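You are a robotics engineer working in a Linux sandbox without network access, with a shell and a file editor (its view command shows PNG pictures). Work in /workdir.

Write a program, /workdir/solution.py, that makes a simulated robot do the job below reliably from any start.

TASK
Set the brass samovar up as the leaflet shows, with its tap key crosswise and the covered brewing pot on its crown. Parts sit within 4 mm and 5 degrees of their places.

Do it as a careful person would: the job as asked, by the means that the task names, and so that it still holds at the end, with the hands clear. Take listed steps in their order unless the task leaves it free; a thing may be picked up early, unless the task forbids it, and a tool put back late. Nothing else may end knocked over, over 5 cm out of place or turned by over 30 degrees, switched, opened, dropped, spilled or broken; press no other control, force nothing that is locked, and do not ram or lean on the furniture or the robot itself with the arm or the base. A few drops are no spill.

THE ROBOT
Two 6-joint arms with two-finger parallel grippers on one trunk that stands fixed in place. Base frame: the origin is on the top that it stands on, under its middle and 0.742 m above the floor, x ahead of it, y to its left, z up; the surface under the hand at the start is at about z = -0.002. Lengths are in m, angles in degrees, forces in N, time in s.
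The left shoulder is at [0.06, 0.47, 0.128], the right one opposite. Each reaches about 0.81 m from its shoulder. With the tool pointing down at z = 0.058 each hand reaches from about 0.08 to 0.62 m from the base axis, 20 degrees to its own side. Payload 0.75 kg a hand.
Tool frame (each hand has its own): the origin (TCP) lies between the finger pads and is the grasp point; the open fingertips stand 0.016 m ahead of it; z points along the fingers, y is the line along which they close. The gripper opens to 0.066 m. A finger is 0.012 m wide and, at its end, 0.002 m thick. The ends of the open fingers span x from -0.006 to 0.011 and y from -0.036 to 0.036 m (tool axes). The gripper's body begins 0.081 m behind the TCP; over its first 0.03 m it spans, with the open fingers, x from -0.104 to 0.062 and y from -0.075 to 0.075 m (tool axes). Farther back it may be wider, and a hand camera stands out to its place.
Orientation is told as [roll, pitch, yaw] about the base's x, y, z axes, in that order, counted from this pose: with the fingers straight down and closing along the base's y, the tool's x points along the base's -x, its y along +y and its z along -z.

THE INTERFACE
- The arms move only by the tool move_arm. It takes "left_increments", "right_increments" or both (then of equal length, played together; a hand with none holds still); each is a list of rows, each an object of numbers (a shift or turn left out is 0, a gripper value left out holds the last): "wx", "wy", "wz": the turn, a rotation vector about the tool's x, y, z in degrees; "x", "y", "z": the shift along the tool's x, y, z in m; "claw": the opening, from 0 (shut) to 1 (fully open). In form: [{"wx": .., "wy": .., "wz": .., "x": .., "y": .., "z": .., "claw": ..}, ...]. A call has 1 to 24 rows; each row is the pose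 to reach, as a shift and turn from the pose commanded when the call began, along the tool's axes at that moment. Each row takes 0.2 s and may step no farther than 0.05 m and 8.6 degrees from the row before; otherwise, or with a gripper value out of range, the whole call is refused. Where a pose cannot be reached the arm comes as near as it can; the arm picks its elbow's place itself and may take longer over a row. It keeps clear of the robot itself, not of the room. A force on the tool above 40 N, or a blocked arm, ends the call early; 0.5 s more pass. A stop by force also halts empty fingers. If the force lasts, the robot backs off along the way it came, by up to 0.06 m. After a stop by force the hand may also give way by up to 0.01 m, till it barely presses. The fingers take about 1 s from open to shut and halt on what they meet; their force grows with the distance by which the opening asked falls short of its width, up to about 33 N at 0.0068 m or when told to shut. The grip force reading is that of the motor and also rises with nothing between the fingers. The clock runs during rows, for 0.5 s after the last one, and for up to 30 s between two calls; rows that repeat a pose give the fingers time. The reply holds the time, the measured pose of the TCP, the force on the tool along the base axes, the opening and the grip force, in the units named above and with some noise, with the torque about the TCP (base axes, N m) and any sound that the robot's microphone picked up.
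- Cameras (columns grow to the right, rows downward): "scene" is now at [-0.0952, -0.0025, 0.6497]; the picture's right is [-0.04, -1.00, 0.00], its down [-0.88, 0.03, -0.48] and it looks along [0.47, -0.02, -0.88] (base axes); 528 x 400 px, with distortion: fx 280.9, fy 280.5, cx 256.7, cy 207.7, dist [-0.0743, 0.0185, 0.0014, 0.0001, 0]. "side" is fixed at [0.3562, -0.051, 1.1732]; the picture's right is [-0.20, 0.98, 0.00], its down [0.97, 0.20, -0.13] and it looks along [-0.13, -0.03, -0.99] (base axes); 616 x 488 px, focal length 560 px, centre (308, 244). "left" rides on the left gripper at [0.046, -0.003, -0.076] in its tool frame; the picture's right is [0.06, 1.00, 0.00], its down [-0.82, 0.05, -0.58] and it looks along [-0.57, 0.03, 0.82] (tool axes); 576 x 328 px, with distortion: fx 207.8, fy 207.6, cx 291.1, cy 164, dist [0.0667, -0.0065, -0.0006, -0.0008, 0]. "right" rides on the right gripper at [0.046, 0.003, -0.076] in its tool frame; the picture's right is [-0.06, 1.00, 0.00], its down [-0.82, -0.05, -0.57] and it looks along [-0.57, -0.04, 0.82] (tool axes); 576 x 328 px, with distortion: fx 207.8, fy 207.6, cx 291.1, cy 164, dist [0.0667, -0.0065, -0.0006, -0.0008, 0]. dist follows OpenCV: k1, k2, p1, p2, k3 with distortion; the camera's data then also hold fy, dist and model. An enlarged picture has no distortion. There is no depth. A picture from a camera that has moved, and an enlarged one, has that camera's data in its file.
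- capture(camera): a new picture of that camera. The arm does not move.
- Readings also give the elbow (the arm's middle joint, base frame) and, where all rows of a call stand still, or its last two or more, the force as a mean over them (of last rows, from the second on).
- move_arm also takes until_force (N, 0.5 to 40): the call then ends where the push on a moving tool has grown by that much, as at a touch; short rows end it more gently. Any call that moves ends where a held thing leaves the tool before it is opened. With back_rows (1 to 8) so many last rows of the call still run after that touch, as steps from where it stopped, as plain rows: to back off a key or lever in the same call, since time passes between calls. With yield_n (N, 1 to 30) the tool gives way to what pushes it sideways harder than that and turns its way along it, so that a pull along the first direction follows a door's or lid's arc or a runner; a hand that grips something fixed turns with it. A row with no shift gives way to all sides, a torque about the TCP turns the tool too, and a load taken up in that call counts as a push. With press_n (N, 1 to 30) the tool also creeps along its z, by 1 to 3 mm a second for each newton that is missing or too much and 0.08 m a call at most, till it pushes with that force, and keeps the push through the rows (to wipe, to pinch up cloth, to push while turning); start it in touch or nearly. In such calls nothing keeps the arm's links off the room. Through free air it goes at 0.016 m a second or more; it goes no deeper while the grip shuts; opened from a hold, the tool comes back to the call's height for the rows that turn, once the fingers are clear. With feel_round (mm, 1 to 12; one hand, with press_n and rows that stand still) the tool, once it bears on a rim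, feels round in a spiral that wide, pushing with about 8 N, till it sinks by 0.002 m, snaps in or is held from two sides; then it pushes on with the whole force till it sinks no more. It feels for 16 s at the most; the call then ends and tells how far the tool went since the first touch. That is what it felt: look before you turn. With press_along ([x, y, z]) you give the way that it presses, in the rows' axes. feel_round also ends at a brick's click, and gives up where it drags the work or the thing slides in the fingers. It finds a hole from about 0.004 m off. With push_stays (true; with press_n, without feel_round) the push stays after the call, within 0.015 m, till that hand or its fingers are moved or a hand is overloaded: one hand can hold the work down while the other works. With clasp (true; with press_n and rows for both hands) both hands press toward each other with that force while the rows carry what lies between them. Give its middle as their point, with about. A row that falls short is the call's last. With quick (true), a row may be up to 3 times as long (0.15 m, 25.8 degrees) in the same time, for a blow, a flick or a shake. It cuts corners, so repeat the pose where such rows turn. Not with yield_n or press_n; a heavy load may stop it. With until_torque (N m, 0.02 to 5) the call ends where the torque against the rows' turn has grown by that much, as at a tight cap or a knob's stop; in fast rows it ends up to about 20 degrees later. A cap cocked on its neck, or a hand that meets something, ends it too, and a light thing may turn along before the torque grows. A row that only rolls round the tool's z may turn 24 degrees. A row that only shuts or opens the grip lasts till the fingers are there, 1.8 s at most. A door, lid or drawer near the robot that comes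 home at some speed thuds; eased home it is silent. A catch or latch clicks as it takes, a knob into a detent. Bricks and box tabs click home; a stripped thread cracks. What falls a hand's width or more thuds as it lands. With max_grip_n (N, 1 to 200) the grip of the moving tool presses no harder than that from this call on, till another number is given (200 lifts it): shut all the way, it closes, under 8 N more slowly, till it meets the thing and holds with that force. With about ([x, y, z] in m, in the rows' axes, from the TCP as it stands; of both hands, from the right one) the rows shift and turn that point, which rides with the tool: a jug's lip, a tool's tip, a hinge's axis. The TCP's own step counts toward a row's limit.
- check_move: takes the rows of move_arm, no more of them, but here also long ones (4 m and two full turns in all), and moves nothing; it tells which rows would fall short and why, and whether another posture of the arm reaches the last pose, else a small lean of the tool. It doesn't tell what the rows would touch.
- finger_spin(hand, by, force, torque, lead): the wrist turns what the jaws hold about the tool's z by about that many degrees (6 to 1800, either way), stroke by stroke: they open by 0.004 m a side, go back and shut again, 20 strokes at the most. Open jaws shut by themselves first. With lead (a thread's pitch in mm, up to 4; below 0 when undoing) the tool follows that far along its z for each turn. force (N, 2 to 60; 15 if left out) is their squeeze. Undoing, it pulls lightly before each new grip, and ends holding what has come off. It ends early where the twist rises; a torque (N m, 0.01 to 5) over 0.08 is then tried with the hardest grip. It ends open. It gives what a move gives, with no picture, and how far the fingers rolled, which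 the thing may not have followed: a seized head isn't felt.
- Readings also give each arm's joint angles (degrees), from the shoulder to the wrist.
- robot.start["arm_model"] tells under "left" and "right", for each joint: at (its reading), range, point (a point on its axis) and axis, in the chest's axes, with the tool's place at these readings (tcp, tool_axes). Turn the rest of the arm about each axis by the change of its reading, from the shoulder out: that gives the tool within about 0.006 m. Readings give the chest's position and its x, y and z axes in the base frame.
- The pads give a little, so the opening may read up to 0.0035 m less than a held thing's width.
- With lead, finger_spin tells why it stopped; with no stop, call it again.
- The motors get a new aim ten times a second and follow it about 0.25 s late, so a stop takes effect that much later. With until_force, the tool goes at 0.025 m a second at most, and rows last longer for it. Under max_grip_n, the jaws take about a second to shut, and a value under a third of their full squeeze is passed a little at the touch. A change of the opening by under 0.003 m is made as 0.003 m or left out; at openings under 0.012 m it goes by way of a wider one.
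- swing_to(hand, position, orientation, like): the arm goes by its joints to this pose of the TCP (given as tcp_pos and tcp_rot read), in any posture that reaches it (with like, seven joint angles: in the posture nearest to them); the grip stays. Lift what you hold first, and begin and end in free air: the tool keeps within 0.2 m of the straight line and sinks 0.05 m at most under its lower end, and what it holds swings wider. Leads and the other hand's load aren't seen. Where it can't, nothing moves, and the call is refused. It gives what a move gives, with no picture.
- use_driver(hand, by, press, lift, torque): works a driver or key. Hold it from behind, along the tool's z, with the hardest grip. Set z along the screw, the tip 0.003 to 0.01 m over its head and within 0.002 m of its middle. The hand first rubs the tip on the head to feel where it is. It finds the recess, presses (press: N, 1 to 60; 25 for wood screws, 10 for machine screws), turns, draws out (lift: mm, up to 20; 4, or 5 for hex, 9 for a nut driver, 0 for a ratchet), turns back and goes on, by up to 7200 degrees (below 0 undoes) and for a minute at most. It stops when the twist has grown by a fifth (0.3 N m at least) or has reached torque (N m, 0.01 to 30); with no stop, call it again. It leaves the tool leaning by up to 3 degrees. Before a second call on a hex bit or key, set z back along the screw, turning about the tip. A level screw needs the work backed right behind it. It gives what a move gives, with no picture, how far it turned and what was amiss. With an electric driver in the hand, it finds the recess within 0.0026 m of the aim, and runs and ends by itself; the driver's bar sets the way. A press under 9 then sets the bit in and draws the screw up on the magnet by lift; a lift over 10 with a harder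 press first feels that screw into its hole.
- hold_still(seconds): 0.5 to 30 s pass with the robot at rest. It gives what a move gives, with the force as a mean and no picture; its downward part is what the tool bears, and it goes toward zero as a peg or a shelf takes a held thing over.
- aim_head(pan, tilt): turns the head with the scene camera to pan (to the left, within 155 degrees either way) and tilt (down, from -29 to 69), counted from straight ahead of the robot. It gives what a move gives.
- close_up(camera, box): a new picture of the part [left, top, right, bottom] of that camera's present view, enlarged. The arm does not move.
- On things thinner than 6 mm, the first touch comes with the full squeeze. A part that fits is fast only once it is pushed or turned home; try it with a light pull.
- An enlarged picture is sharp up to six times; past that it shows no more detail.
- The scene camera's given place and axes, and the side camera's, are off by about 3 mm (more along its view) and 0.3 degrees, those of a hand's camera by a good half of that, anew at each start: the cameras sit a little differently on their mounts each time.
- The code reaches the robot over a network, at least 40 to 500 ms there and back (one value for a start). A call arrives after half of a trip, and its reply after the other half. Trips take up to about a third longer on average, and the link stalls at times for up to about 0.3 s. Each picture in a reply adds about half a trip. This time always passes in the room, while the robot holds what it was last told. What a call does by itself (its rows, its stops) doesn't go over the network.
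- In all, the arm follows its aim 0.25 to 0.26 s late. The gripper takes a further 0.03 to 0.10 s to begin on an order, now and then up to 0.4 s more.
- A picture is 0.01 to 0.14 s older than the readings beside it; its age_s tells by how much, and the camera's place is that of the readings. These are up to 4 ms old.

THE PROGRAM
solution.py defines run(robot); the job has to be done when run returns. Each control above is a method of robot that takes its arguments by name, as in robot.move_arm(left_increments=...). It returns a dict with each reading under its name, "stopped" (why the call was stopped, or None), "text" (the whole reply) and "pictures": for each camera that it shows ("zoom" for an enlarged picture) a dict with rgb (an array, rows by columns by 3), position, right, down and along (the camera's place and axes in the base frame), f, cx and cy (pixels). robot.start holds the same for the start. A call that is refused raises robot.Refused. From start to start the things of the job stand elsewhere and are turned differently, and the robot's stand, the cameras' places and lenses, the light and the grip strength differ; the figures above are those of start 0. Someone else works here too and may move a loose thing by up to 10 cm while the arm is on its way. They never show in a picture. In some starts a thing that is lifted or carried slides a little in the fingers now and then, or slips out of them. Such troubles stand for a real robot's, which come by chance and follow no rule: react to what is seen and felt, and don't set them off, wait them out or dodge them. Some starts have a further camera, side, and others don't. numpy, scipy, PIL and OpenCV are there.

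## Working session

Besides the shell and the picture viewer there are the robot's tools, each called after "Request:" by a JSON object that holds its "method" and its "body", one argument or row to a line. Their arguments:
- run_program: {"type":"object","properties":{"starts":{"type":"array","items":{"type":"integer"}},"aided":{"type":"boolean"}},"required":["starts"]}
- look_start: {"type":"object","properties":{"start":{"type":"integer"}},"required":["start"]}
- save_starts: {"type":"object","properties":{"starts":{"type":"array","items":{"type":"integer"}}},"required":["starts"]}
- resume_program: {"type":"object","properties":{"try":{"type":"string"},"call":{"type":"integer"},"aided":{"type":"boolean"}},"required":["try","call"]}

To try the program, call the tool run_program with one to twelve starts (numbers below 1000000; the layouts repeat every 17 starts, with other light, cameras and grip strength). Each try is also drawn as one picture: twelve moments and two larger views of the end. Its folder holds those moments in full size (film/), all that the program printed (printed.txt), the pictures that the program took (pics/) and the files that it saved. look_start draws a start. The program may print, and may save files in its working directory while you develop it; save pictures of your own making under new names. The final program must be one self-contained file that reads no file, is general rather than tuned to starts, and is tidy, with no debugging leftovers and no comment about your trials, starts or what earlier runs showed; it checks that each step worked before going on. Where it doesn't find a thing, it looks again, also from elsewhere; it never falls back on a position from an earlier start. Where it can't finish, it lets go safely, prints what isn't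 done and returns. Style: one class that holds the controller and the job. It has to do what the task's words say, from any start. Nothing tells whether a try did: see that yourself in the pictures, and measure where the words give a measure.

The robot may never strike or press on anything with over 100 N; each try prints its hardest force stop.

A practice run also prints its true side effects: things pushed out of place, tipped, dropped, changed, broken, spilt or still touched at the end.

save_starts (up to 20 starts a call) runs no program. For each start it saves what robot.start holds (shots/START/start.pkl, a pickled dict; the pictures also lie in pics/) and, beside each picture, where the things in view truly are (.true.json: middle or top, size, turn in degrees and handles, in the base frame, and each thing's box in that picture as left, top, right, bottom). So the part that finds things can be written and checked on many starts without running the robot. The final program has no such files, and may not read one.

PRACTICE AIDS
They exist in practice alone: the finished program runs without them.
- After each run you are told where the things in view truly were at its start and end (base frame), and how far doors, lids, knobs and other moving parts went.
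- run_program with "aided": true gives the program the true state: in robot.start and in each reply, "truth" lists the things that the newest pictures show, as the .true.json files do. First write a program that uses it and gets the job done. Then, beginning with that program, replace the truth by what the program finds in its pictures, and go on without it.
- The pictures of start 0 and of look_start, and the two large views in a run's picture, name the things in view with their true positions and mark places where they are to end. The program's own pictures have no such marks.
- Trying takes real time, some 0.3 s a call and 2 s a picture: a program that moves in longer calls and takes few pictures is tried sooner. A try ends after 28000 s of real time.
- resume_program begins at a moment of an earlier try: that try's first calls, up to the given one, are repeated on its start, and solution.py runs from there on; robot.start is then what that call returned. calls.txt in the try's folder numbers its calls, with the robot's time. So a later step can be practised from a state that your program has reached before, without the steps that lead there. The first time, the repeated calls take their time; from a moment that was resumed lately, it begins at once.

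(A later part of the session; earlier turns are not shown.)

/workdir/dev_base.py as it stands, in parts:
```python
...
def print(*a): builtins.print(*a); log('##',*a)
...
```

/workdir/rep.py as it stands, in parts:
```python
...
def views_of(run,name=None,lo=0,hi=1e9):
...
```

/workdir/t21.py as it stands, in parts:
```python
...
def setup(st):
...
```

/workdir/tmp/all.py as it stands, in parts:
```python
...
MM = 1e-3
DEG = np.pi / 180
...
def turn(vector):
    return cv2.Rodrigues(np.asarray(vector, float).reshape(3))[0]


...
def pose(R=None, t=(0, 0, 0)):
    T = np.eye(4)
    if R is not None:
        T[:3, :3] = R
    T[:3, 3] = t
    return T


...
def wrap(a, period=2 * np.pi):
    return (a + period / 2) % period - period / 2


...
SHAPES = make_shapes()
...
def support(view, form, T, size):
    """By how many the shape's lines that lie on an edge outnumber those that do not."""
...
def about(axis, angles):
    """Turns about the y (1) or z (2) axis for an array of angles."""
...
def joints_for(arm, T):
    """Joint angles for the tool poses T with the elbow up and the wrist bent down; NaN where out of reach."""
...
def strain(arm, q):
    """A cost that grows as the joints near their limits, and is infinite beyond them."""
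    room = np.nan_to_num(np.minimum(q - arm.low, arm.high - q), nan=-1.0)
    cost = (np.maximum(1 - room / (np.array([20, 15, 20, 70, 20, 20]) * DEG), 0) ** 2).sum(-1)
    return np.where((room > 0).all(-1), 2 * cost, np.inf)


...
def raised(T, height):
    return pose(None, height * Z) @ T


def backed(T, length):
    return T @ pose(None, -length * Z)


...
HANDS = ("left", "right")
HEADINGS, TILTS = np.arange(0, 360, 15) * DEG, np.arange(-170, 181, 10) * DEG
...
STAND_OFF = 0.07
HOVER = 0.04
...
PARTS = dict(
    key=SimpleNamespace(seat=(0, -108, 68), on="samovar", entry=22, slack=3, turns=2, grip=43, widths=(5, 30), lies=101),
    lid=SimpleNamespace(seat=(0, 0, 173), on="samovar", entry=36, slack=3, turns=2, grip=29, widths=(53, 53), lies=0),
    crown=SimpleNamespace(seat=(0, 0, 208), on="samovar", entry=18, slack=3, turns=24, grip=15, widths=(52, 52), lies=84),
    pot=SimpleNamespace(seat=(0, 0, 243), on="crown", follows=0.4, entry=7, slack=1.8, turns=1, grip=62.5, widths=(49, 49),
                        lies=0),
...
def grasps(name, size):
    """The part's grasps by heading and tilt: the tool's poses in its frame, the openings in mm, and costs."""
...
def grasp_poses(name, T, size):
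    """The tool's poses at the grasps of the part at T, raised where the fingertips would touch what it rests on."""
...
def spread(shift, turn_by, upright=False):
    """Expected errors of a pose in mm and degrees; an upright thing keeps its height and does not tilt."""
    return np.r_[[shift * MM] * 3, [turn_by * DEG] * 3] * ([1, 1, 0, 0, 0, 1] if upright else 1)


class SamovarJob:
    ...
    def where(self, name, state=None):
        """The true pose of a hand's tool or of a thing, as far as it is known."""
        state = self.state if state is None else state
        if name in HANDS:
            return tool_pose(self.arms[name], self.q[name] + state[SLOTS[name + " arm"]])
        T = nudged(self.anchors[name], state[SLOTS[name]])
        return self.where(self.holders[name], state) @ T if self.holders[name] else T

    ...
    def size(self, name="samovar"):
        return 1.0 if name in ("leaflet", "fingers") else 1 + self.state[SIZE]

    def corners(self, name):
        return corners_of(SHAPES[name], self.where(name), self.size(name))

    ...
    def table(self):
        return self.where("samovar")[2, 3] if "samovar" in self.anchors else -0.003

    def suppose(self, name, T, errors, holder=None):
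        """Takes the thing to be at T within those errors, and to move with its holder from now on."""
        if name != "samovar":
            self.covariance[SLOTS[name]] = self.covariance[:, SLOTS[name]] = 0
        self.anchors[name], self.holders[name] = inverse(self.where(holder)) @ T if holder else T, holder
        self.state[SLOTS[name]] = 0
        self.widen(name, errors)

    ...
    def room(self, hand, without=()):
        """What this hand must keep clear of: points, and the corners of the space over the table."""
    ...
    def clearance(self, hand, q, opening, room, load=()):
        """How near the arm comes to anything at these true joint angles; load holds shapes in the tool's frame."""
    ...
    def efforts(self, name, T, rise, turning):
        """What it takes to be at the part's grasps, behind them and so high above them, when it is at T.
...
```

```bash
cd /workdir && cat src/h_work.py src/z_run.py; cat dev_base.py dev1.py mk.sh
```

```text
    # ------------------------------------------------------------ planning

    def efforts(self, name, T, rise, turning):
        """What it takes to be at the part's grasps, behind them and so high above them, when it is at T.

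        The costs go by the part's further turn about its axis (if turning), the hand, and the grasp's heading and tilt.
        """
        options, count = grasps(name, round(self.size(), 2)), len(HEADINGS)
        poses, costs = grasp_poses(name, T, self.size()), np.full((count, len(HANDS), *options.costs.shape), np.inf)
        for h, (hand, arm) in enumerate(self.arms.items()):
            postures = joints_for(arm, np.array([poses, backed(poses, 0.03), backed(poses, STAND_OFF), raised(poses, rise)]))
            strains = np.where(np.ptp(postures, axis=0).max(-1) < 50 * DEG, strain(arm, postures).sum(0) / 2, np.inf)
            room = self.room(hand, without=(name,))

            @lru_cache(None)
            def effort(i, j, opening):
                total = strains[i, j]
                for q in postures[:, i, j]:
                    total += crowding(self.clearance(hand, q, opening, room)) / 2 if total < np.inf else 0
                return total

            for step, (i, j) in product(range(count if turning else 1), np.argwhere(np.isfinite(options.costs))):
                costs[step, h, i, j] = options.costs[i, j] + effort((i + step) % count, j, options.openings[i, j])
        return costs

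    def plan(self, name, aside):
        """Chooses the hand and the grasp, and where the part goes next: to its seat or to a spot, and with what turn.

        If no one grasp serves both here and at the seat, the part is first put where it can be grasped anew.
        """
        part, holder = PARTS[name], self.holders[name]
        seat = self.efforts(name, self.seat(name), part.entry * MM + HOVER, turning=True)
        right = np.arange(len(HEADINGS)) % (len(HEADINGS) // part.turns) == 0
        if holder in HANDS:
            here = np.full(seat.shape[1:], np.inf)
            here[(HANDS.index(holder), *self.grasps[holder])] = 0
        else:
            here = self.efforts(name, self.where(name), self.rise(name), turning=False)[0] + self.misgivings[name]

        def best_way(spot, there):
            onward = np.minimum((there + seat[right].min(0)).min((1, 2, 3)) + 3, np.inf if spot is None else 100)
            costs = here + there + np.where(right & (spot is None), 0, onward)[:, None, None, None]
            step, hand, *grasp = np.unravel_index(costs.argmin(), costs.shape)
            return costs.min(), HANDS[hand], tuple(grasp), spot, HEADINGS[step]

        ways = [best_way(None, seat + (np.inf if aside else 0))]
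        spots = self.free_spots(name)
        while min(way[0] for way in ways) > here.min() + 14 + 0.3 * len(ways) and (spot := next(spots, None)) is not None:
            ways.append(best_way(spot, self.efforts(name, spot, HOVER, turning=spot[2, 2] > 0.99)))
        cost, *way = min(ways, key=lambda way: way[0])
        self.note("plan", name, cost, way)
        if cost == np.inf:
            raise RuntimeError(f"no hand can move the {name}")
        return way

    def rise(self, name):
        """How high the part has to be lifted to be free."""
        return HOVER + PARTS[name].entry * MM * (self.misfit(name, self.seat(name))[0] < 0.04)

    def bare_places(self, name):
        """Yields points about which the table or a board is seen to be bare and level, the roomiest first."""
        radius = SHAPES[name].radius * MM + 0.02
        places = square(np.array([0.28, 0, self.table()]), 0.36, 25)
        places = places[abs(places[:, 0] - 0.28) < 0.2]
        things = np.vstack([corners_of(*screen) for screen in self.screens((), [name])])
        room = KDTree(things[things[:, 2] < 0.25, :2]).query(places[:, :2])[0]
        disc = square(np.zeros(3), radius, 15)
        disc = disc[np.linalg.norm(disc, axis=1) <= radius]
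        while room.max() > radius:
            place = places[room.argmax()]
            self.turn_head(place)
            cameras = [camera for camera, view in self.lenses.items()
                       if len(unscreened(self.posed(view, camera), place + disc, view.screens)) == len(disc)]
            bare = False
            for camera in sorted(cameras, key=CAMERAS.index)[:1]:
                view = self.picture(camera, place + 1.5 * disc)
                bare, wooden = surface(view, project(view, place + disc))
                if bare:
                    yield place + wooden * BOARD * Z
            room[np.linalg.norm(places - place, axis=1) < (0.12 if bare else 0.04)] = 0

    def free_spots(self, name):
        """Yields poses in which the part can be put down: upright, and on its side too unless it stands upright now."""
        tilt = PARTS[name].lies * DEG
        lying = self.holders[name] in HANDS or self.where(name)[2, 2] < 0.7
        turns = [np.eye(3)] + [about(2, yaw) @ turn(X * tilt) for yaw in HEADINGS[::3] if lying and tilt]
        for place in self.bare_places(name):
            yield from (resting(name, R, place, self.size()) for R in turns)

    # ------------------------------------------------------------ handling

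    def holds(self, hand, name):
        widths = np.array(PARTS[name].widths) * self.size()
        return ((self.opening(hand) > 0.75 * widths - 2.5) & (self.opening(hand) < 1.15 * widths + 4)).any()

    def watch(self, hand, name, errors, enough=2):
        """Sees that the hand still has the part, and how it lies in the fingers. Gives whether it shows."""
        near = np.linalg.norm(self.where(name)[:3, 3] - self.seat(name)[:3, 3]) < 0.12
        below = [thing for thing in dict.fromkeys((PARTS[name].on, "samovar")) if near]
        if not self.holds(hand, name):
            raise RuntimeError(f"the {name} has left the fingers")
        for wider in (errors, spread(5, 10), spread(12, 30)):
            self.widen(name, wider)
            if self.look(name, *below, first=hand, enough=enough)[0]:
                return True
        return False

    def sight(self, hand, name):
        """Makes sure that the hand's own camera shows the part where the hand is about to take it."""
        before = self.middle(name)
        if not self.observe(self.close_up(hand, name), name):
            self.check(name)
            self.widen(hand + " arm", JOINT_ERRORS / 2)
            if not self.observe(self.close_up(hand, name), name):
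                raise RuntimeError(f"the {hand} hand's camera does not show the {name}")
        if np.linalg.norm(self.middle(name) - before) > 0.015:
            raise RuntimeError(f"the {name} is no longer where it was")

    def pick(self, hand, name, grasp):
        def aim(back):
            return backed(grasp_poses(name, self.where(name), self.size())[grasp], back)

        self.misgivings[name][HANDS.index(hand), grasp[0], max(grasp[1] - 1, 0):grasp[1] + 2] += 2
        self.travel(hand, aim(STAND_OFF), watched=["samovar", name])
        self.sight(hand, name)
        self.ways_out[hand] = aim(STAND_OFF)
        self.grip(hand, grasps(name, round(self.size(), 2)).openings[grasp])
        self.glide(hand, aim(0.03))
        self.sight(hand, name)
        self.trim(hand, aim(0.03), 0.0015)
        self.glide(hand, aim(0), pace=0.006)
        self.trim(hand, aim(0), 0.0015)
        if np.linalg.norm(gap(aim(0), self.where(hand))[:3]) > 0.006:
            raise RuntimeError(f"the {hand} hand does not get to the {name}")
        self.grip(hand, 0)
        self.note("gripped", name, hand, aim(0))
        if not self.holds(hand, name):
            raise RuntimeError(f"the {hand} hand has missed the {name}")
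        self.suppose(name, self.where(name), spread(2, 3), holder=hand)
        self.grasps[hand], self.ways_out[hand] = grasp, raised(self.where(hand), self.rise(name))
        self.misgivings[name][:] = 0
        self.glide(hand, self.ways_out[hand], pace=0.008)
        del self.ways_out[hand]
        self.watch(hand, name, spread(1, 2))

    def lower(self, hand, depth):
        """Lowers the hand till something bears it: lightly at that depth, more firmly before. Gives the way lost."""
        start, asked, lost = self.where(hand)[2, 3], 0.0, 0.0
        while lost < (0.002 if asked - lost > depth - 0.002 else PRESS) and asked < depth + 2 * PRESS:
            step = float(np.clip(depth + 0.003 - asked, 0.003, 0.013))
            self.glide(hand, raised(self.where(hand), -step), pace=0.003)
            asked += step
            lost = asked - (start - self.where(hand)[2, 3])
            self.note("lower", asked, asked - lost, depth)
        return lost

    def put(self, hand, name, spot, turn_by):
        """Puts the part down with that turn, on the spot or else on its seat, and lets go of it."""
        entry = PARTS[name].entry * self.size() * MM if spot is None else 0.01
        bearers = list(dict.fromkeys(("samovar", PARTS[name].on))) if spot is None else []

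        def goal():
            return (self.seat(name) if spot is None else spot) @ pose(about(2, turn_by))

        def aim(height):
            return raised(goal(), height) @ inverse(self.where(name)) @ self.where(hand)

        def see(errors, enough=2):
            for thing in bearers[:1]:
                self.check(thing)
            if not self.watch(hand, name, errors, enough) and spot is None:
                raise RuntimeError(f"the {name} does not show in the {hand} hand")

        self.travel(hand, aim(entry + HOVER), watched=["samovar"])
        see(spread(1.5, 3), enough=3)
        self.ways_out[hand] = aim(entry + HOVER)
        self.glide(hand, aim(entry + 0.016))
        see(spread(0.5, 1))
        self.glide(hand, aim(entry + 0.005), pace=0.004)
        see(spread(0.3, 0.5))
        self.trim(hand, aim(entry + 0.004), 0.0009)
        self.note("entry", name, gap(self.where(name), goal()))
        lost = self.lower(hand, (self.where(name) - goal())[2, 3])
        self.jostled(*bearers)
        self.note("down", name, gap(self.where(name), goal()))
        see(spread(1.5, 3))
        error = gap(goal(), self.where(name))
        self.note("seen", name, -error)
        if spot is None and (abs(error[2]) > 0.003 or np.hypot(*error[3:5]) > 5 * DEG):
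            raise RuntimeError(f"the {name} does not go down to its seat")
        if lost > 0.005:
            self.glide(hand, raised(self.where(hand), lost - 0.003), past_friction=False)
        self.suppose(name, self.where(name), spread(1.5, 2), holder="samovar" if spot is None else None)
        self.ways_out[hand] = backed(self.where(hand), STAND_OFF)
        self.get_clear()
        self.jostled(*bearers)
        self.look(name, *reversed(bearers), first=hand, enough=2)
        self.note("released", name, gap(self.where(name), goal()))

    def jostled(self, *names):
        for name in names:
            self.widen(name, spread(0.6, 0.5, upright=name == "samovar"))

    def get_clear(self):
        """Notes what the hands have lost, and takes them out of the work the way they came, the empty ones open."""
        for hand in HANDS:
            if name := self.held(hand):
                self.grip(hand, 0)
                if not self.holds(hand, name):
                    self.lose(name)
            if hand in self.ways_out:
                way_out = self.ways_out.pop(hand)
                if not self.held(hand):
                    self.grip(hand, min(self.opening(hand) + 19, OPEN))
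                self.glide(hand, way_out, pace=0.008)

    # ------------------------------------------------------------ the whole

    def sits(self, name):
        """Whether the part sits in its place. The demand eases towards the task's own as it is seated again and again."""
        if self.holders.get(name) != "samovar" or PARTS[name].on not in self.anchors:
            return False
        length, turn_by = self.misfit(name, self.seat(name))
        ease = np.clip((self.seatings[name] - 2) / 2, 0, 1)
        return length < np.interp(ease, (0, 1), (PARTS[name].slack, 3.6)) * MM and turn_by < (3 + 1.5 * ease) * DEG

    def review(self):
        """Looks at the parts on the samovar in their order. Gives the first part that does not sit in its place."""
        for name in PARTS:
            if self.holders.get(name) == "samovar":
                self.confirm(name, enough=2)
            if not self.sits(name):
                return name
            self.seatings[name] = 4
        return None

    def step(self, stuck):
        """Moves one part onward, or aside if it is in the way or its hand is stuck. Gives whether there was any."""
        held = next(filter(None, map(self.held, HANDS)), None)
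        self.locate("samovar")
        self.park(*[hand for hand in HANDS if not self.held(hand)])
        due = self.review()
        if due is None:
            return False
        later = list(PARTS)[list(PARTS).index(due):]
        name = held or [due, *[part for part in later if due != "key" and self.holders.get(part) == "samovar"]][-1]
        for thing in THINGS[1:]:
            if not self.holders.get(thing):
                self.locate(thing, needed=thing == name)
        hand, grasp, spot, turn_by = self.plan(name, aside=name != due or bool(held and stuck))
        if not held:
            self.pick(hand, name, grasp)
        self.put(hand, name, spot, turn_by)
        self.seatings[name] = self.seatings[name] + 1 if spot is None else 0
        return True

    def finish(self):
        """Puts down what a hand still holds, and takes both hands away from the work."""
        self.get_clear()
        for name in filter(None, map(self.held, HANDS)):
            hand, _, spot, turn_by = self.plan(name, aside=True)
            self.put(hand, name, spot, turn_by)
        self.park(*HANDS)

    def run(self):
        self.calibrate()
        setbacks = 0
        for _ in range(40):
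            try:
                self.get_clear()
                if setbacks > 7 or not self.step(stuck=setbacks > 2):
                    break
                setbacks = 0
            except (RuntimeError, self.robot.Refused) as setback:
                print(f"Setback: {setback}.")
                setbacks += 1
        for _ in range(3):
            try:
                self.finish()
                break
            except (RuntimeError, self.robot.Refused) as setback:
                print(f"The hands are not clear: {setback}.")
        undone = [name for name in PARTS if not self.sits(name)]
        print(f"Not in place: {', '.join(undone)}." if undone else "The samovar is set up.")


def run(robot):
    SamovarJob(robot).run()


cv2.setNumThreads(1)
import pickle, time, traceback, builtins
NAMES={'brass charcoal samovar':'samovar','brass tap key':'key','samovar ring lid':'lid','samovar crown':'crown','small brewing pot':'pot','brewing pot cover':'cover','samovar leaflet':'leaflet','samovar lid board':'lidboard','teapot board':'potboard'}
np.set_printoptions(precision=1,suppress=True,linewidth=200)
LOG=open('log.txt','w',buffering=1)
def log(*a): builtins.print(*a,file=LOG)
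def print(*a): builtins.print(*a); log('##',*a)
U=np.r_[[MM]*3,[DEG]*3]
MID={'samovar':(0,-22,113),'key':(0,0,29),'lid':(0,0,18.5),'crown':(0,0,21),'pot':(0,0,33),'cover':(0,0,15),'leaflet':(0,96.5,131)}
class Dev(SamovarJob):
    def __init__(s,robot):
        s.truth={}; s.moves=[]; s.cmd={}; s.calls=0; s.views=[]
        super().__init__(robot)
        s.cmd={h:tool_pose(s.arms[h],s.q[h]) for h in HANDS}
    def take_in(s,reply):
        s.calls+=1
        for t in reply.get('truth') or []:
            n=NAMES.get(t['name'],t['name']); s.truth[n]=dict(t,call=s.calls)
        return super().take_in(reply)
    def stamp(s): return f"[{s.calls-1} t={s.reading['clock']:.0f}]"
    def move(s,hand,rows,**k):
        r=rows[-1]; q0=s.q[hand]
        s.cmd[hand]=s.cmd[hand]@pose(turn(np.array([r.get(a,0) for a in('wx','wy','wz')])*DEG),[r.get(a,0) for a in 'xyz'])
        try: super().move(hand,rows,**k)
        finally:
            s.moves.append(dict(hand=hand,n=len(rows),q0=q0,q=s.q[hand],cmd=joints_for(s.arms[hand],s.cmd[hand]),slack=s.arms[hand].slack.copy(),held=s.held(hand),clock=s.reading['clock'],force=s.reading[hand+'_contact_force'],stopped=s.reading['stopped'],call=s.calls-1))
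            extra=[l for l in s.reading['text'].split('\n') if 'sound' in l.lower() or 'hear' in l.lower() or 'micro' in l.lower()]
            if extra: log('  SOUND',s.stamp(),extra)
    def terr(s,name,age=1):
        t=s.truth.get(name)
        if not t or t['call']<s.calls-age or name not in s.anchors or name not in MID: return ''
        T=s.where(name); c=carry(T,np.array(MID[name])*s.size(name)*MM)
        return f"err={(c-t['centre'])/MM} yaw={wrap(heading(T[:3,0])/DEG-t['yaw'],360 if name in('pot','samovar') else 180):.0f} tilt={angle(T[:3,2],Z)/DEG:.0f}/{t['tilt']}"
    def picture(s,camera,points):
        v=super().picture(camera,points); v.drawn=[]; v.fits=[]
        s.views.append(dict(call=s.calls-1,camera=camera,drawn=v.drawn,fits=v.fits,f=v.f,c=v.c,size=v.size,cast=v.cast,q=dict(s.q),jpg=cv2.imencode('.jpg',v.rgb[...,::-1],[1,93])[1])); return v
    def note(s,kind,*a):
        if kind=='fit':
            view,name,found=a[:3]
            if len(a)>3: log(f"     see {name:8s}{view.camera:6s} {s.stamp()} m={found.match:.2f} n={found.lines} chi={found.odd:.0f} d={found.surprise/np.r_[U,.01]} {s.terr(name)}")
            else:
                if name not in s.missing and (found.match<.6 or found.odd>40): log(f"    MISS {name:8s}{view.camera:6s} {s.stamp()} m={found.match:.2f} n={found.lines} chi={found.odd:.0f} d={found.surprise/np.r_[U,.01]} {s.terr(name)}")
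                if hasattr(view,'drawn') and found.lines: view.drawn.append((name,found.match,shown_lines(view,SHAPES[name],found.T,found.size)[1].astype(np.float16)))
                if hasattr(view,'drawn'): view.fits.append(dict(name=name,prior=s.where(name),size=s.size(name),T=view.T,found=found.T,match=found.match,screens=[(next((k for k,f in SHAPES.items() if f is form),None) or form.opening,T,z) for form,T,z in view.screens]))
        elif kind=='plan':
            name,cost,(hand,g,spot,tb)=a; log(f"PLAN {name} {s.stamp()} cost={cost:.1f} {hand} heading={HEADINGS[g[0]]/DEG:.0f} tilt={TILTS[g[1]]/DEG:.0f} spot={None if spot is None else spot[:3,3]/MM} turn={tb/DEG:.0f}")
        elif kind=='gripped':
            name,hand,T=a; log(f"  gripped {name} {s.stamp()} width={s.reading[hand+'_grip_width']/MM:.1f} force={s.reading[hand+'_finger_force']} off={gap(s.where(hand),T)/U}")
        elif kind=='examined': log(f"   examined {a[0]} {a[1]} {s.stamp()} {a[2]/MM}",' '.join(f'{m:.2f}' for m in a[3]))
        elif kind=='found':
            T=s.where(a[0]); log(f"FOUND {a[0]} {s.stamp()} at {carry(T,np.array(MID.get(a[0],(0,0,0)))*s.size(a[0])*MM)/MM} yaw={heading(T[:3,0])/DEG:.0f} tilt={angle(T[:3,2],Z)/DEG:.0f} size={s.size():.3f} {s.terr(a[0],99)}")
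        elif kind=='lower': log(f"     lower {s.stamp()} asked,went,depth={np.array(a)/MM}")
        elif kind in('entry','down','seen','released'): log(f"  {kind} {a[0]} {s.stamp()} {a[1]/U} size={s.size():.3f}")
        else: log(kind,s.stamp(),*a)
    def dump(s):
        pics=s.views
        pickle.dump(dict(moves=s.moves,pics=pics),open('log.pkl','wb'))
    def report(s):
        for n in PARTS:
            if n in s.anchors: l,a=s.misfit(n,s.place(n)); log(f'final {n} {l/MM:.1f}mm {a/DEG:.1f}deg',gap(inverse(s.where("samovar"))@s.where(n),pose(None,np.array(PARTS[n].seat)*s.size()*MM))/U)
_hs=hand_shape
def hand_shape(o):
    f=_hs(o); f.opening=int(o); return f
def run(robot):
    j=Dev(robot)
    try: j.run()
    except Exception: log(traceback.format_exc()); print('crash')
    j.report(); log('cpu',round(time.process_time()),'pics',len(j.views)); j.dump()
cd /workdir
if [ "$1" = final ]; then cat src/*.py > solution.py; else cat src/[a-h]_*.py dev_base.py dev1.py > solution.py; fi
python -c "import ast;ast.parse(open('solution.py').read())"
```

```bash
cd /workdir && cat t23.py rep.py ed.py show.py t13.py t22.py | cut -c1-260; grep -v '     see\|   examined\|     lower' runs/014_start6/log.txt | head -40 | cut -c1-220
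```

```text
from rep import *
for run,name in [a.split(':') for a in sys.argv[1:]]:
    out=[]; t0=time.time()
    for v,f in list(views_of(run,name))[::2]:
        yaws=np.arange(0,360//PARTS[name].turns,3); sc=np.array([support(v,SHAPES[name],f['found']@pose(about(2,y*DEG)),f['size']) for y in yaws]); sc-=np.median(sc)
        b=sc.argmax(); far=abs(wrap(yaws-yaws[b],360/PARTS[name].turns))>20; b2=np.where(far,sc,-1e9).argmax()
        out.append(f'{v.call}{v.camera[:2]} {yaws[b]}:{sc[b]:.0f}/{sc[b2]:.0f}')
    print(run,name,f'{(time.time()-t0)/len(out):.1f}s',' | '.join(out))
from lib import *
def views_of(run,name=None,lo=0,hi=1e9):
    d=pickle.load(open(f"runs/{run.replace('_','_start')}/log.pkl",'rb'))
    for p in d['pics']:
        fs=[f for f in p['fits'] if f['name']==name]
        if not fs or not lo<=p['call']<=hi: continue
        f=fs[-1]; rgb=cv2.imdecode(p['jpg'],1)[...,::-1].copy()
        v=SimpleNamespace(T=f['T'],f=p['f'],c=p['c'],size=p['size'],cast=p['cast'],rgb=rgb,maps={},mask=None,camera=p['camera'],call=p['call'],log=np.log(cv2.GaussianBlur(rgb.astype(np.float32),(0,0),.8)+20),
            screens=[(SHAPES[k] if isinstance(k,str) else hand_shape(k),T,z) for k,T,z in f['screens']])
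        yield v,f
def sub(f,*pairs):
    s=open(f).read()
    for a,b in zip(pairs[::2],pairs[1::2]):
        if isinstance(a,tuple): i=s.index(a[0]); k=s.index(a[1],i) if a[1] else len(s); s=s[:i]+b+s[k:]
        else: assert s.count(a)==1,(f,a,s.count(a)); s=s.replace(a,b)
    open(f,'w').write(s)
import pickle,sys,cv2,numpy as np
from lib import tile
# usage: show.py cols run:lo-hi[,lo-hi] ... [raw]
cols=int(sys.argv[1]); raw='raw' in sys.argv; ims=[]
for a in sys.argv[2:]:
    if a=='raw': continue
    run,rs=a.split(':'); run=run.replace('_','_start'); d=pickle.load(open(f'runs/{run}/log.pkl','rb'))
    rs=[(int(r.split('-')[0]),int(r.split('-')[-1])) for r in rs.split(',')]
    for p in d['pics']:
        if any(lo<=p['call']<=hi for lo,hi in rs):
            im=cv2.imdecode(p['jpg'],1)
            for i,(n,m,px) in enumerate({x[0]:x for x in p['drawn']}.values()):
                col=[(0,255,0),(255,0,255),(0,200,255),(255,255,0)][i%4]
                if not raw:
                    for u in px.astype(float): cv2.circle(im,tuple(int(x*16) for x in u),12,col,-1,cv2.LINE_AA,4)
                cv2.putText(im,f'{n} {m:.2f}',(3,32+16*i),0,.5,col,1)
            cv2.putText(im,f"{p['call']} {p['camera']}",(3,14),0,.5,(0,0,255),1); ims.append(im)
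tile(ims,cols,'tmp/show.png',w=min(640,1500//cols))
from lib import *
import time
class Fake:
    def __init__(s,st): s.start=pickle.load(open(f'shots/{st}/start.pkl','rb'))
def job(st,tr=None):
    j=SamovarJob(Fake(st)); tr=tr or truth(st); s=true_size(tr); j.state[SIZE]=s-1
    for n in ('samovar',*PARTS): j.suppose(n,true_pose(n,tr[n],s),spread(1,1))
    t=tr.get('leaflet') or dict(yaw=-90,centre=[.56,-.35,0],foot_top_z=[0]); R=turn(Z*t['yaw']*DEG); j.suppose('leaflet',pose(R,np.r_[(np.array(t['centre'])-R@Y*.0965)[:2],t['foot_top_z'][0]]),spread(1,1))
    for h,side in zip(HANDS,(1,-1)): j.q[h]=joints_for(j.arms[h],pose(tilted(-side*75*DEG,25*DEG),(0.24,side*0.43,0.35)))
    return j
if __name__=='__main__':
  for st in map(int,sys.argv[1:]):
    j=job(st); out=[]
    def note(kind,name,cost,way): out.append(f"{name}:{cost:.1f} {way[0][0]} h{HEADINGS[way[1][0]]/DEG:.0f} t{TILTS[way[1][1]]/DEG:.0f} turn{way[3]/DEG:.0f}"+('' if way[2] is None else ' SPOT'))
    j.note=note; t0=time.time()
    for n in PARTS:
        try: j.plan(n)
        except RuntimeError as e: pass
        j.suppose(n,j.seat(n),spread(1,1))
    print(st,' | '.join(out),f'{time.time()-t0:.0f}s',flush=True)
from t21 import *
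n=bad=0
for st in range(17):
    j,tr,out=setup(st); rng=np.random.default_rng(st); c=np.array(tr['key']['centre']); res=[]
    for k in range(12):
        a=rng.uniform(0,2*np.pi); R=about(2,a)@turn(X*101*DEG); p=c+R[:,2]*rng.uniform(.015,.045)
        if st==6 and k==0: R=about(2,32*DEG)@turn(X*101*DEG); p=c.copy()
        p[2]=j.table()+.009*(edge(tr,p)<0); j.suppose('key',resting('key',R,p,j.size()),spread(1,1))
        near={m:KDTree(corners_of(*s)).query(j.corners('key'))[0].min() for m,s in zip(['stand']+[a for a in j.anchors if a!='key'],j.screens((),['key']))}
        if min(near.values())<.002: continue
        here=j.efforts('key',j.where('key'),HOVER,False)[0]; n+=1; bad+=here.min()==np.inf; m=min(near,key=near.get)
        res.append(f'{here.min():.0f}' if here.min()<np.inf else f'X({m}{near[m]*1000:.0f})')
    print(st,c[:2],' '.join(res),flush=True)
print(bad,n)
FOUND samovar [14 t=13] at [278.1  -8.9 112.8] yaw=-78 tilt=0 size=0.983 err=[-2.9  0.1  4.8] yaw=-0 tilt=0/0
FOUND leaflet [17 t=13] at [ 548.8 -356.9  129.5] yaw=-86 tilt=0 size=0.985 err=[-4.2 -0.9  0.5] yaw=-0 tilt=0/0
FOUND lid [32 t=48] at [380.1 291.5  27.2] yaw=108 tilt=9 size=0.985 err=[-0.9 -1.5  4.2] yaw=-1 tilt=9/9
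FOUND pot [35 t=48] at [ 291.6 -257.4   38.3] yaw=-4 tilt=0 size=0.987 err=[-4.4 -0.4  0.3] yaw=-1 tilt=0/0
FOUND crown [38 t=48] at [ 141.6 -200.2   22.9] yaw=7 tilt=11 size=0.987 err=[-3.4 -0.2  0.9] yaw=74 tilt=11/12
FOUND cover [41 t=48] at [ 226.5 -382.2   20.5] yaw=1 tilt=0 size=0.988 err=[-4.5 -0.2  0.5] yaw=64 tilt=0/0
FOUND key [44 t=48] at [356.1 137.1   6.1] yaw=31 tilt=101 size=0.988 err=[-2.9 -1.9  2.1] yaw=-1 tilt=101/101
FOUND peg [48 t=48] at [188.4 199.5   8.9] yaw=1 tilt=0 size=0.988 
PLAN key [48 t=48] cost=inf left heading=0 tilt=-170 spot=None turn=0
## Setback: no hand can move the key.
PLAN key [58 t=48] cost=inf left heading=0 tilt=-170 spot=None turn=0
## Setback: no hand can move the key.
PLAN key [68 t=48] cost=inf left heading=0 tilt=-170 spot=None turn=0
## Setback: no hand can move the key.
PLAN key [78 t=48] cost=inf left heading=0 tilt=-170 spot=None turn=0
## Setback: no hand can move the key.
PLAN key [88 t=48] cost=inf left heading=0 tilt=-170 spot=None turn=0
## Setback: no hand can move the key.
PLAN key [98 t=48] cost=inf left heading=0 tilt=-170 spot=None turn=0
## Setback: no hand can move the key.
PLAN key [108 t=48] cost=inf left heading=0 tilt=-170 spot=None turn=0
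## Setback: no hand can move the key.
PLAN key [118 t=48] cost=inf left heading=0 tilt=-170 spot=None turn=0
## Setback: no hand can move the key.
## Not in place: key, lid, crown, pot, cover.
final key 244.8mm 122.9deg [-155.   181.6  -53.8   71.2   91.5   82. ]
final lid 346.8mm 11.0deg [-275.   135.9 -161.9   -0.7  -12.9 -172.5]
final crown 323.0mm 11.7deg [ 163.4 -193.5 -200.5   -8.1  -10.    83.7]
final pot 342.5mm 74.7deg [ 245.1  -58.4 -232.     0.1    0.1   74.7]
final cover 481.1mm 0.2deg [ 354.7 -146.3 -290.3   -0.    -0.2   79.6]
cpu 141 pics 108
```

```bash
cd /workdir && cat t21.py | cut -c1-260; cat lib.py | cut -c1-200; python show.py 4 014_6:44-58
```

```text
# Monte-Carlo: lying keys near their start places
from t13 import *
import t13
def boards(tr):
    return [(pose(turn(Z*tr[b]['yaw']*DEG),tr[b]['centre']),np.array(tr[b]['size'][:2])/2) for b in('lidboard','potboard') if b in tr]
def edge(tr,p):
    return min([(abs(carry(inverse(T),p)[:2])-h).max() for T,h in boards(tr)],key=lambda d:d)
def setup(st):
    tr=truth(st); j=job(st); s=j.size()
    if 'lidboard' in tr:
        b=tr['lidboard']; p=np.array(b['centre'])+turn(Z*b['yaw']*DEG)@np.array([32.5,-82,0])*s*MM; p[2]=j.table()+.009; j.suppose('peg',pose(None,p),spread(1,1))
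    j.turn_head=lambda p:None
    def picture(camera,points): j.last=points; return j.posed(j.lenses[camera],camera)
    j.picture=picture
    def surf(view,px):
        c=j.last.mean(0); r=np.linalg.norm(j.last-c,axis=1).max()/1.5; e=edge(tr,c); return abs(e)>r,e<0
    SamovarJob.plan.__globals__['surface']=surf
    out=[]
    j.note=lambda kind,name,cost,way: out.append(f"{name}:{cost:.1f} {way[0][0]} h{HEADINGS[way[1][0]]/DEG:.0f} t{TILTS[way[1][1]]/DEG:.0f} turn{way[3]/DEG:.0f}"+('' if way[2] is None else f' SPOT{way[2][:2,3]}'))
    return j,tr,out
if __name__=='__main__':
  for st in map(int,sys.argv[1:]):
    j,tr,out=setup(st); rng=np.random.default_rng(st); c=np.array(tr['key']['centre']); res=[]; t0=time.time()
    for k in range(6):
        a=rng.uniform(0,2*np.pi); R=about(2,a)@turn(X*101*DEG); p=c+R[:,2]*rng.uniform(.015,.045)
        if st==6 and k==0: R=about(2,32*DEG)@turn(X*101*DEG); p=c.copy()
        p[2]=j.table()+.009*(edge(tr,p)<0); j.suppose('key',resting('key',R,p,j.size()),spread(1,1))
        try: j.plan('key')
        except RuntimeError: pass
        res.append(out[-1][4:])
    print(st,' | '.join(res),f'{time.time()-t0:.0f}s',flush=True)
import glob as _g
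open('/workdir/tmp/all.py','w').write(''.join(open(_f).read() for _f in sorted(_g.glob('/workdir/src/[a-h]_*.py')))); exec(compile(open('/workdir/tmp/all.py').read(),'/workdir/tmp/all.py','exec'))
_s=open('/workdir/parm.py').read(); exec(_s[_s.index('import json'):])
import pickle,glob,sys,time
np.set_printoptions(precision=2,suppress=True,linewidth=200)
```

View /workdir/tmp/show.png

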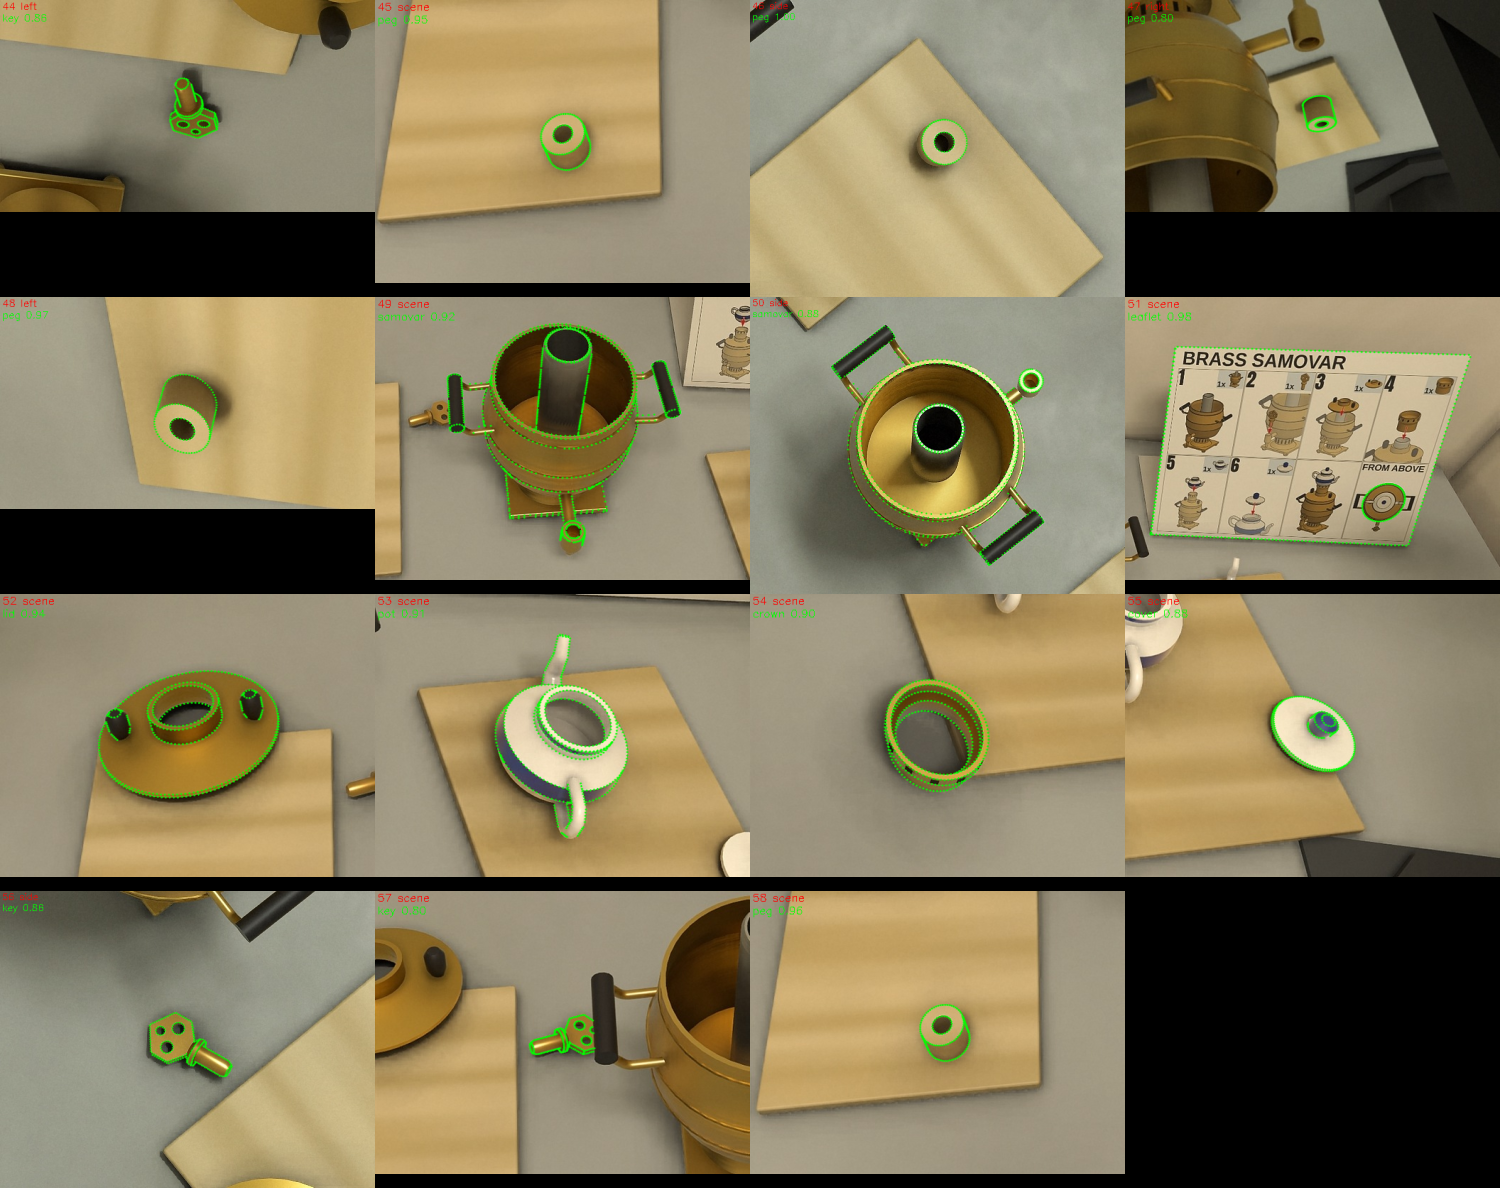

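```bash
cd /workdir && cat > t24.py <<'E'
from t21 import *
j,tr,out=setup(6)
def show():
    here=j.efforts('key',j.where('key'),HOVER,False)[0]
    print([(HANDS[h][0],int(HEADINGS[i]/DEG+.5),round(TILTS[k]/DEG),round(here[h,i,k],1)) for h,i,k in np.argwhere(np.isfinite(here))])
R=about(2,31*DEG)@turn(X*101*DEG)
T=pose(R,np.array([356.1,137.1,6.1])*MM-R@Z*29*MM*j.size()); j.suppose('key',T,spread(1,1)); print(j.table(),j.corners('key')[:,2].min()); show()
S=j.where('samovar'); j.suppose('samovar',pose(None,[-.0029,0,.0048])@S,spread(1,1)); print(j.table()); show()
print(j.where('left')[:3,3],j.where('right')[:3,3])
E
OMP_NUM_THREADS=1 python t24.py
```

```text
-0.004082080164620389 -0.0018571604664110522
[('l', 90, -130, np.float64(5.5))]
0.000717919835379611
[('l', 90, -130, np.float64(5.8))]
[0.24 0.43 0.35] [ 0.24 -0.43  0.35]
```

```bash
cd /workdir && cat >> t24.py <<'E'
def why(name='key'):
    opt=grasps(name,round(j.size(),2)); poses=grasp_poses(name,j.where(name),j.size())
    for i,k in np.argwhere(np.isfinite(opt.costs)):
        P=poses[i,k]
        if P[2,2]>-.1: continue
        for h in ('left',):
            arm=j.arms[h]; qs=joints_for(arm,np.array([P,backed(P,.03),backed(P,STAND_OFF),raised(P,HOVER)])); room=j.room(h,(name,))
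            print(h,round(HEADINGS[i]/DEG),round(TILTS[k]/DEG),f'own={opt.costs[i,k]:.1f}','z',P[:3,2],'q',(qs[0]/DEG).round(),'strain',strain(arm,qs),'clear',np.array([j.clearance(h,q,opt.openings[i,k],room)/MM if np.isfinite(q).all() else np.nan for q in qs]).round())
why()
E
OMP_NUM_THREADS=1 python t24.py
```

```text
-0.004082080164620389 -0.0018571604664110522
[('l', 90, -130, np.float64(5.5))]
0.000717919835379611
[('l', 90, -130, np.float64(5.8))]
[0.24 0.43 0.35] [ 0.24 -0.43  0.35]
left 0 -140 own=3.3 z [-0.16 -0.98 -0.15] q [ -23.   41.  115.  -99.   77. -120.] strain [0.34 0.24 0.14 0.31] clear [-68. -64. -58. -28.]
left 0 -130 own=2.4 z [-0.33 -0.94 -0.12] q [ -22.   45.  106.  -89.   83. -127.] strain [0.14 0.09 0.04 0.13] clear [-71. -67. -62. -31.]
left 0 130 own=2.1 z [ 0.98 -0.15 -0.12] q [-73.  40. 122. 112.  76. -65.] strain [0.73 0.59 0.4  0.68] clear [-73. -69. -64. -33.]
left 0 140 own=3.1 z [ 0.94 -0.31 -0.15] q [-70.  38. 129. 127.  73. -72.] strain [1.31 1.16 1.11 1.23] clear [-70. -65. -60. -30.]
left 90 -170 own=1.8 z [ 0.48 -0.8  -0.36] q [ -41.   27.  138. -159.   55.   -6.] strain [inf inf inf inf] clear [-81. -70. -56. -41.]
left 90 -160 own=1.8 z [ 0.44 -0.73 -0.52] q [ -42.   21.  136. -155.   37.  -11.] strain [inf inf inf inf] clear [-55. -40. -19. -15.]
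left 90 -150 own=1.8 z [ 0.39 -0.65 -0.66] q [ -43.   17.  131. -143.   20.  -24.] strain [ inf 3.12 3.15 3.13] clear [-28.  -9.  18.  12.]
left 90 -140 own=1.8 z [ 0.32 -0.54 -0.78] q [-44.  16. 125. -85.   9. -84.] strain [inf inf inf inf] clear [-1. 21. 40. 21.]
left 90 -130 own=1.8 z [ 0.25 -0.42 -0.87] q [ -46.   17.  118.  -21.   18. -148.] strain [1.25 0.82 0.41 0.67] clear [ 7. 23. 23.  8.]
left 90 -120 own=1.8 z [ 0.17 -0.28 -0.95] q [ -47.   19.  110.   -7.   33. -162.] strain [1.17 1.23 1.3  1.38] clear [ 7.  5.  8. -5.]
left 90 -110 own=1.8 z [ 0.08 -0.13 -0.99] q [ -48.   24.  100.   -2.   47. -167.] strain [inf inf inf inf] clear [  7.  -7.   3. -14.]
left 90 -100 own=1.8 z [-0.01  0.01 -1.  ] q [ -49.   29.   90.    0.   62. -170.] strain [inf inf inf inf] clear [ -2.  -6.   2. -14.]
left 90 -90 own=1.8 z [-0.1   0.16 -0.98] q [ -49.   35.   79.    2.   76. -171.] strain [inf inf inf inf] clear [ -9. -13. -10. -13.]
left 90 -80 own=1.8 z [-0.18  0.31 -0.93] q [ -50.   43.   67.    3.   91. -172.] strain [inf inf inf inf] clear [-14. -15. -15. -13.]
left 90 -70 own=1.8 z [-0.27  0.44 -0.86] q [ -51.   52.   53.    4.  106. -172.] strain [inf inf inf inf] clear [-15. -15.  nan -14.]
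left 90 -60 own=1.8 z [-0.34  0.56 -0.75] q [ -51.   64.   34.    6.  123. -171.] strain [inf inf inf inf] clear [-14.  nan  nan -14.]
left 90 -50 own=1.8 z [-0.4   0.67 -0.63] q [-51.  nan  nan  nan  nan  nan] strain [inf inf inf inf] clear [nan nan nan nan]
left 90 -40 own=1.8 z [-0.45  0.75 -0.48] q [-52.  nan  nan  nan  nan  nan] strain [inf inf inf inf] clear [nan nan nan nan]
left 90 -30 own=1.8 z [-0.49  0.81 -0.33] q [-52.  nan  nan  nan  nan  nan] strain [inf inf inf inf] clear [nan nan nan nan]
left 90 -20 own=1.8 z [-0.51  0.85 -0.16] q [-52.  nan  nan  nan  nan  nan] strain [inf inf inf inf] clear [nan nan nan nan]
left 90 180 own=1.8 z [ 0.51 -0.84 -0.19] q [ -40.   35.  138. -161.   72.   -2.] strain [inf inf inf inf] clear [-105.  -99.  -91.  -65.]
left 180 -140 own=3.3 z [ 0.94 -0.31 -0.15] q [-69.  37. 130. 128.  74. 107.] strain [1.35 1.23 1.24 1.29] clear [-68. -64. -58. -28.]
left 180 -130 own=2.4 z [ 0.98 -0.15 -0.12] q [-73.  40. 123. 113.  76. 114.] strain [0.76 0.61 0.41 0.71] clear [-71. -67. -62. -31.]
left 180 130 own=2.1 z [-0.33 -0.94 -0.12] q [-22.  46. 105. -88.  83.  52.] strain [0.14 0.09 0.04 0.13] clear [-73. -69. -64. -33.]
left 180 140 own=3.1 z [-0.16 -0.98 -0.15] q [-22.  42. 114. -98.  77.  59.] strain [0.33 0.24 0.14 0.3 ] clear [-70. -65. -60. -30.]
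left 270 20 own=1.8 z [-0.51  0.85 -0.16] q [-52.  nan  nan  nan  nan  nan] strain [inf inf inf inf] clear [nan nan nan nan]
left 270 30 own=1.8 z [-0.49  0.81 -0.33] q [-52.  nan  nan  nan  nan  nan] strain [inf inf inf inf] clear [nan nan nan nan]
left 270 40 own=1.8 z [-0.45  0.75 -0.48] q [-52.  nan  nan  nan  nan  nan] strain [inf inf inf inf] clear [nan nan nan nan]
left 270 50 own=1.8 z [-0.4   0.67 -0.63] q [-51.  nan  nan  nan  nan  nan] strain [inf inf inf inf] clear [nan nan nan nan]
left 270 60 own=1.8 z [-0.34  0.56 -0.75] q [-51.  66.  30.   6. 125.  10.] strain [inf inf inf inf] clear [-14.  nan  nan -14.]
left 270 70 own=1.8 z [-0.27  0.44 -0.86] q [-51.  54.  50.   4. 107.   8.] strain [0.28 1.97  inf 0.64] clear [-15. -15.  nan -15.]
left 270 80 own=1.8 z [-0.18  0.31 -0.93] q [-50.  45.  65.   3.  91.   8.] strain [0.   0.   0.18 0.  ] clear [-14. -15. -15. -13.]
left 270 90 own=1.8 z [-0.1   0.16 -0.98] q [-50.  37.  77.   2.  77.   9.] strain [0. 0. 0. 0.] clear [-14. -15. -12. -12.]
left 270 100 own=1.8 z [-0.01  0.01 -1.  ] q [-49.  30.  88.   0.  62.  10.] strain [0. 0. 0. 0.] clear [ -9.  -9.  -5. -14.]
left 270 110 own=1.8 z [ 0.08 -0.13 -0.99] q [-48.  24.  99.  -2.  48.  12.] strain [0. 0. 0. 0.] clear [ -1.  -7.   3. -14.]
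left 270 120 own=1.8 z [ 0.17 -0.28 -0.95] q [-47.  20. 108.  -7.  34.  17.] strain [0. 0. 0. 0.] clear [  6.  -5.   8. -14.]
left 270 130 own=1.8 z [ 0.25 -0.42 -0.87] q [-46.  17. 117. -20.  19.  30.] strain [1.09 0.64 0.18 0.32] clear [ 6. 12. 16. -3.]
left 270 140 own=1.8 z [ 0.32 -0.54 -0.78] q [-45.  16. 124. -77.   9.  88.] strain [ inf  inf 1.91  inf] clear [ 6. 27. 30. 10.]
left 270 150 own=1.8 z [ 0.39 -0.65 -0.66] q [ -43.   17.  130. -141.   19.  153.] strain [ inf 3.11 3.06  inf] clear [ 6. 18. 29. 22.]
left 270 160 own=1.8 z [ 0.44 -0.73 -0.52] q [ -42.   20.  135. -155.   36.  168.] strain [inf inf inf inf] clear [-11.   4.  18.  20.]
left 270 170 own=1.8 z [ 0.48 -0.8  -0.36] q [ -41.   26.  138. -159.   54.  174.] strain [inf inf inf inf] clear [-29. -18.  -4.  11.]
left 270 180 own=1.8 z [ 0.51 -0.84 -0.19] q [ -41.   34.  138. -161.   71.  177.] strain [inf inf inf inf] clear [-46. -40. -33.  -6.]
```

```bash
cd /workdir && cat > t23.py <<'E'
from rep import *
for run,name in [a.split(':') for a in sys.argv[1:]]:
    out=[]; t0=time.time()
    for v,f in list(views_of(run,name))[::2]:
        yaws=np.arange(0,360//PARTS[name].turns,3); sc=np.array([support(v,SHAPES[name],f['found']@pose(about(2,y*DEG)),f['size']) for y in yaws]); sc-=np.median(sc)
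        b=sc.argmax(); far=abs(wrap(yaws-yaws[b],360/PARTS[name].turns))>20; b2=np.where(far,sc,-1e9).argmax()
        out.append(f'{v.camera[:2]} {yaws[b]}:{sc[b]:.0f}/{sc[b2]:.0f}/{sc[0]:.0f}')
    print(run,name,f'{(time.time()-t0)/len(out):.1f}s',' | '.join(out))
E
(OMP_NUM_THREADS=1 python t23.py 014_1:pot 014_7:pot > tmp/a.txt &  OMP_NUM_THREADS=1 python t23.py 014_3:pot 014_3:lid 014_7:lid > tmp/b.txt; wait); cat tmp/a.txt tmp/b.txt
```

```text
014_1 pot 0.7s sc 0:81/29/81 | ri 0:83/10/83 | sc 0:81/29/81 | sc 0:83/30/83 | ri 0:68/13/68 | ri 0:57/16/57 | sc 264:90/23/-6 | ri 267:79/43/-4 | ri 267:76/12/4 | ri 267:25/18/2 | ri 270:28/16/7 | le 270:69/14/-4 | sc 270:38/15/13 | sc 270:41/15/2 | sc 273:42/18/7 | sc 273:57/19/3 | le 273:79/15/-4 | ri 273:66/18/14 | ri 273:16/15/2 | ri 255:17/15/3 | sc 273:24/20/20 | le 273:69/22/-2 | le 273:71/27/-1 | sc 273:33/12/-2 | sc 273:53/24/4 | le 273:78/12/2 | le 273:68/15/0 | le 273:70/14/0 | ri 273:28/13/2 | sc 273:59/23/-6
014_7 pot 0.6s sc 213:4/3/-0 | si 189:43/38/18 | sc 189:57/11/7 | sc 189:57/9/8 | si 186:55/38/20 | ri 189:45/34/22 | ri 180:43/40/40 | ri 180:28/28/28 | si 180:18/14/10 | le 0:42/41/42 | le 180:46/41/41 | le 180:38/37/37 | sc 180:48/15/12 | si 180:54/22/20 | le 180:42/31/31 | si 180:38/15/15 | ri 180:54/11/4 | sc 180:93/13/4
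014_3 pot 0.7s sc 333:7/4/-2 | sc 111:51/23/5 | ri 111:58/21/1 | sc 111:59/22/6 | sc 111:62/22/8 | si 111:57/30/4 | le 111:29/14/-13 | si 114:31/22/1 | sc 111:74/14/5 | le 111:42/15/-1 | si 111:41/19/-2 | sc 111:72/16/-0 | sc 108:59/12/1 | sc 108:69/17/4 | si 108:29/26/1 | le 108:42/9/-5 | le 111:19/16/-14 | le 108:24/16/-2 | sc 108:34/27/4 | si 111:30/22/-4 | si 108:50/25/13 | si 108:38/20/8 | sc 108:69/34/-18 | si 108:72/24/11 | si 108:69/21/17 | ri 108:69/13/-1 | sc 108:52/27/-19 | sc 108:53/26/-21 | sc 108:48/21/-10 | sc 108:60/26/-15 | sc 108:77/32/-12
014_3 lid 0.2s sc 0:38/6/38 | si 0:15/4/15 | sc 0:46/8/46 | le 0:24/6/24 | sc 0:28/6/28 | ri 0:48/8/48 | le 0:29/6/29 | le 0:31/7/31 | le 0:25/6/25 | le 0:21/8/21 | si 0:16/3/16 | sc 0:30/2/30 | sc 0:9/3/9 | sc 0:27/2/27 | sc 0:26/4/26 | sc 0:28/5/28
014_7 lid 0.2s sc 0:49/10/49 | le 0:57/7/57 | sc 0:47/8/47 | le 0:12/4/12 | le 21:9/7/2 | ri 51:5/4/-6 | sc 0:5/4/5 | le 9:9/8/7 | ri 57:7/5/-2 | si 0:16/3/16 | ri 0:60/11/60 | le 0:20/7/20 | sc 0:25/5/25 | ri 0:47/18/47 | le 0:24/7/24 | le 0:25/6/25 | le 0:26/7/26 | le 0:18/6/18 | si 0:15/3/15 | sc 0:33/4/33 | sc 0:32/6/32 | sc 0:32/5/32
```

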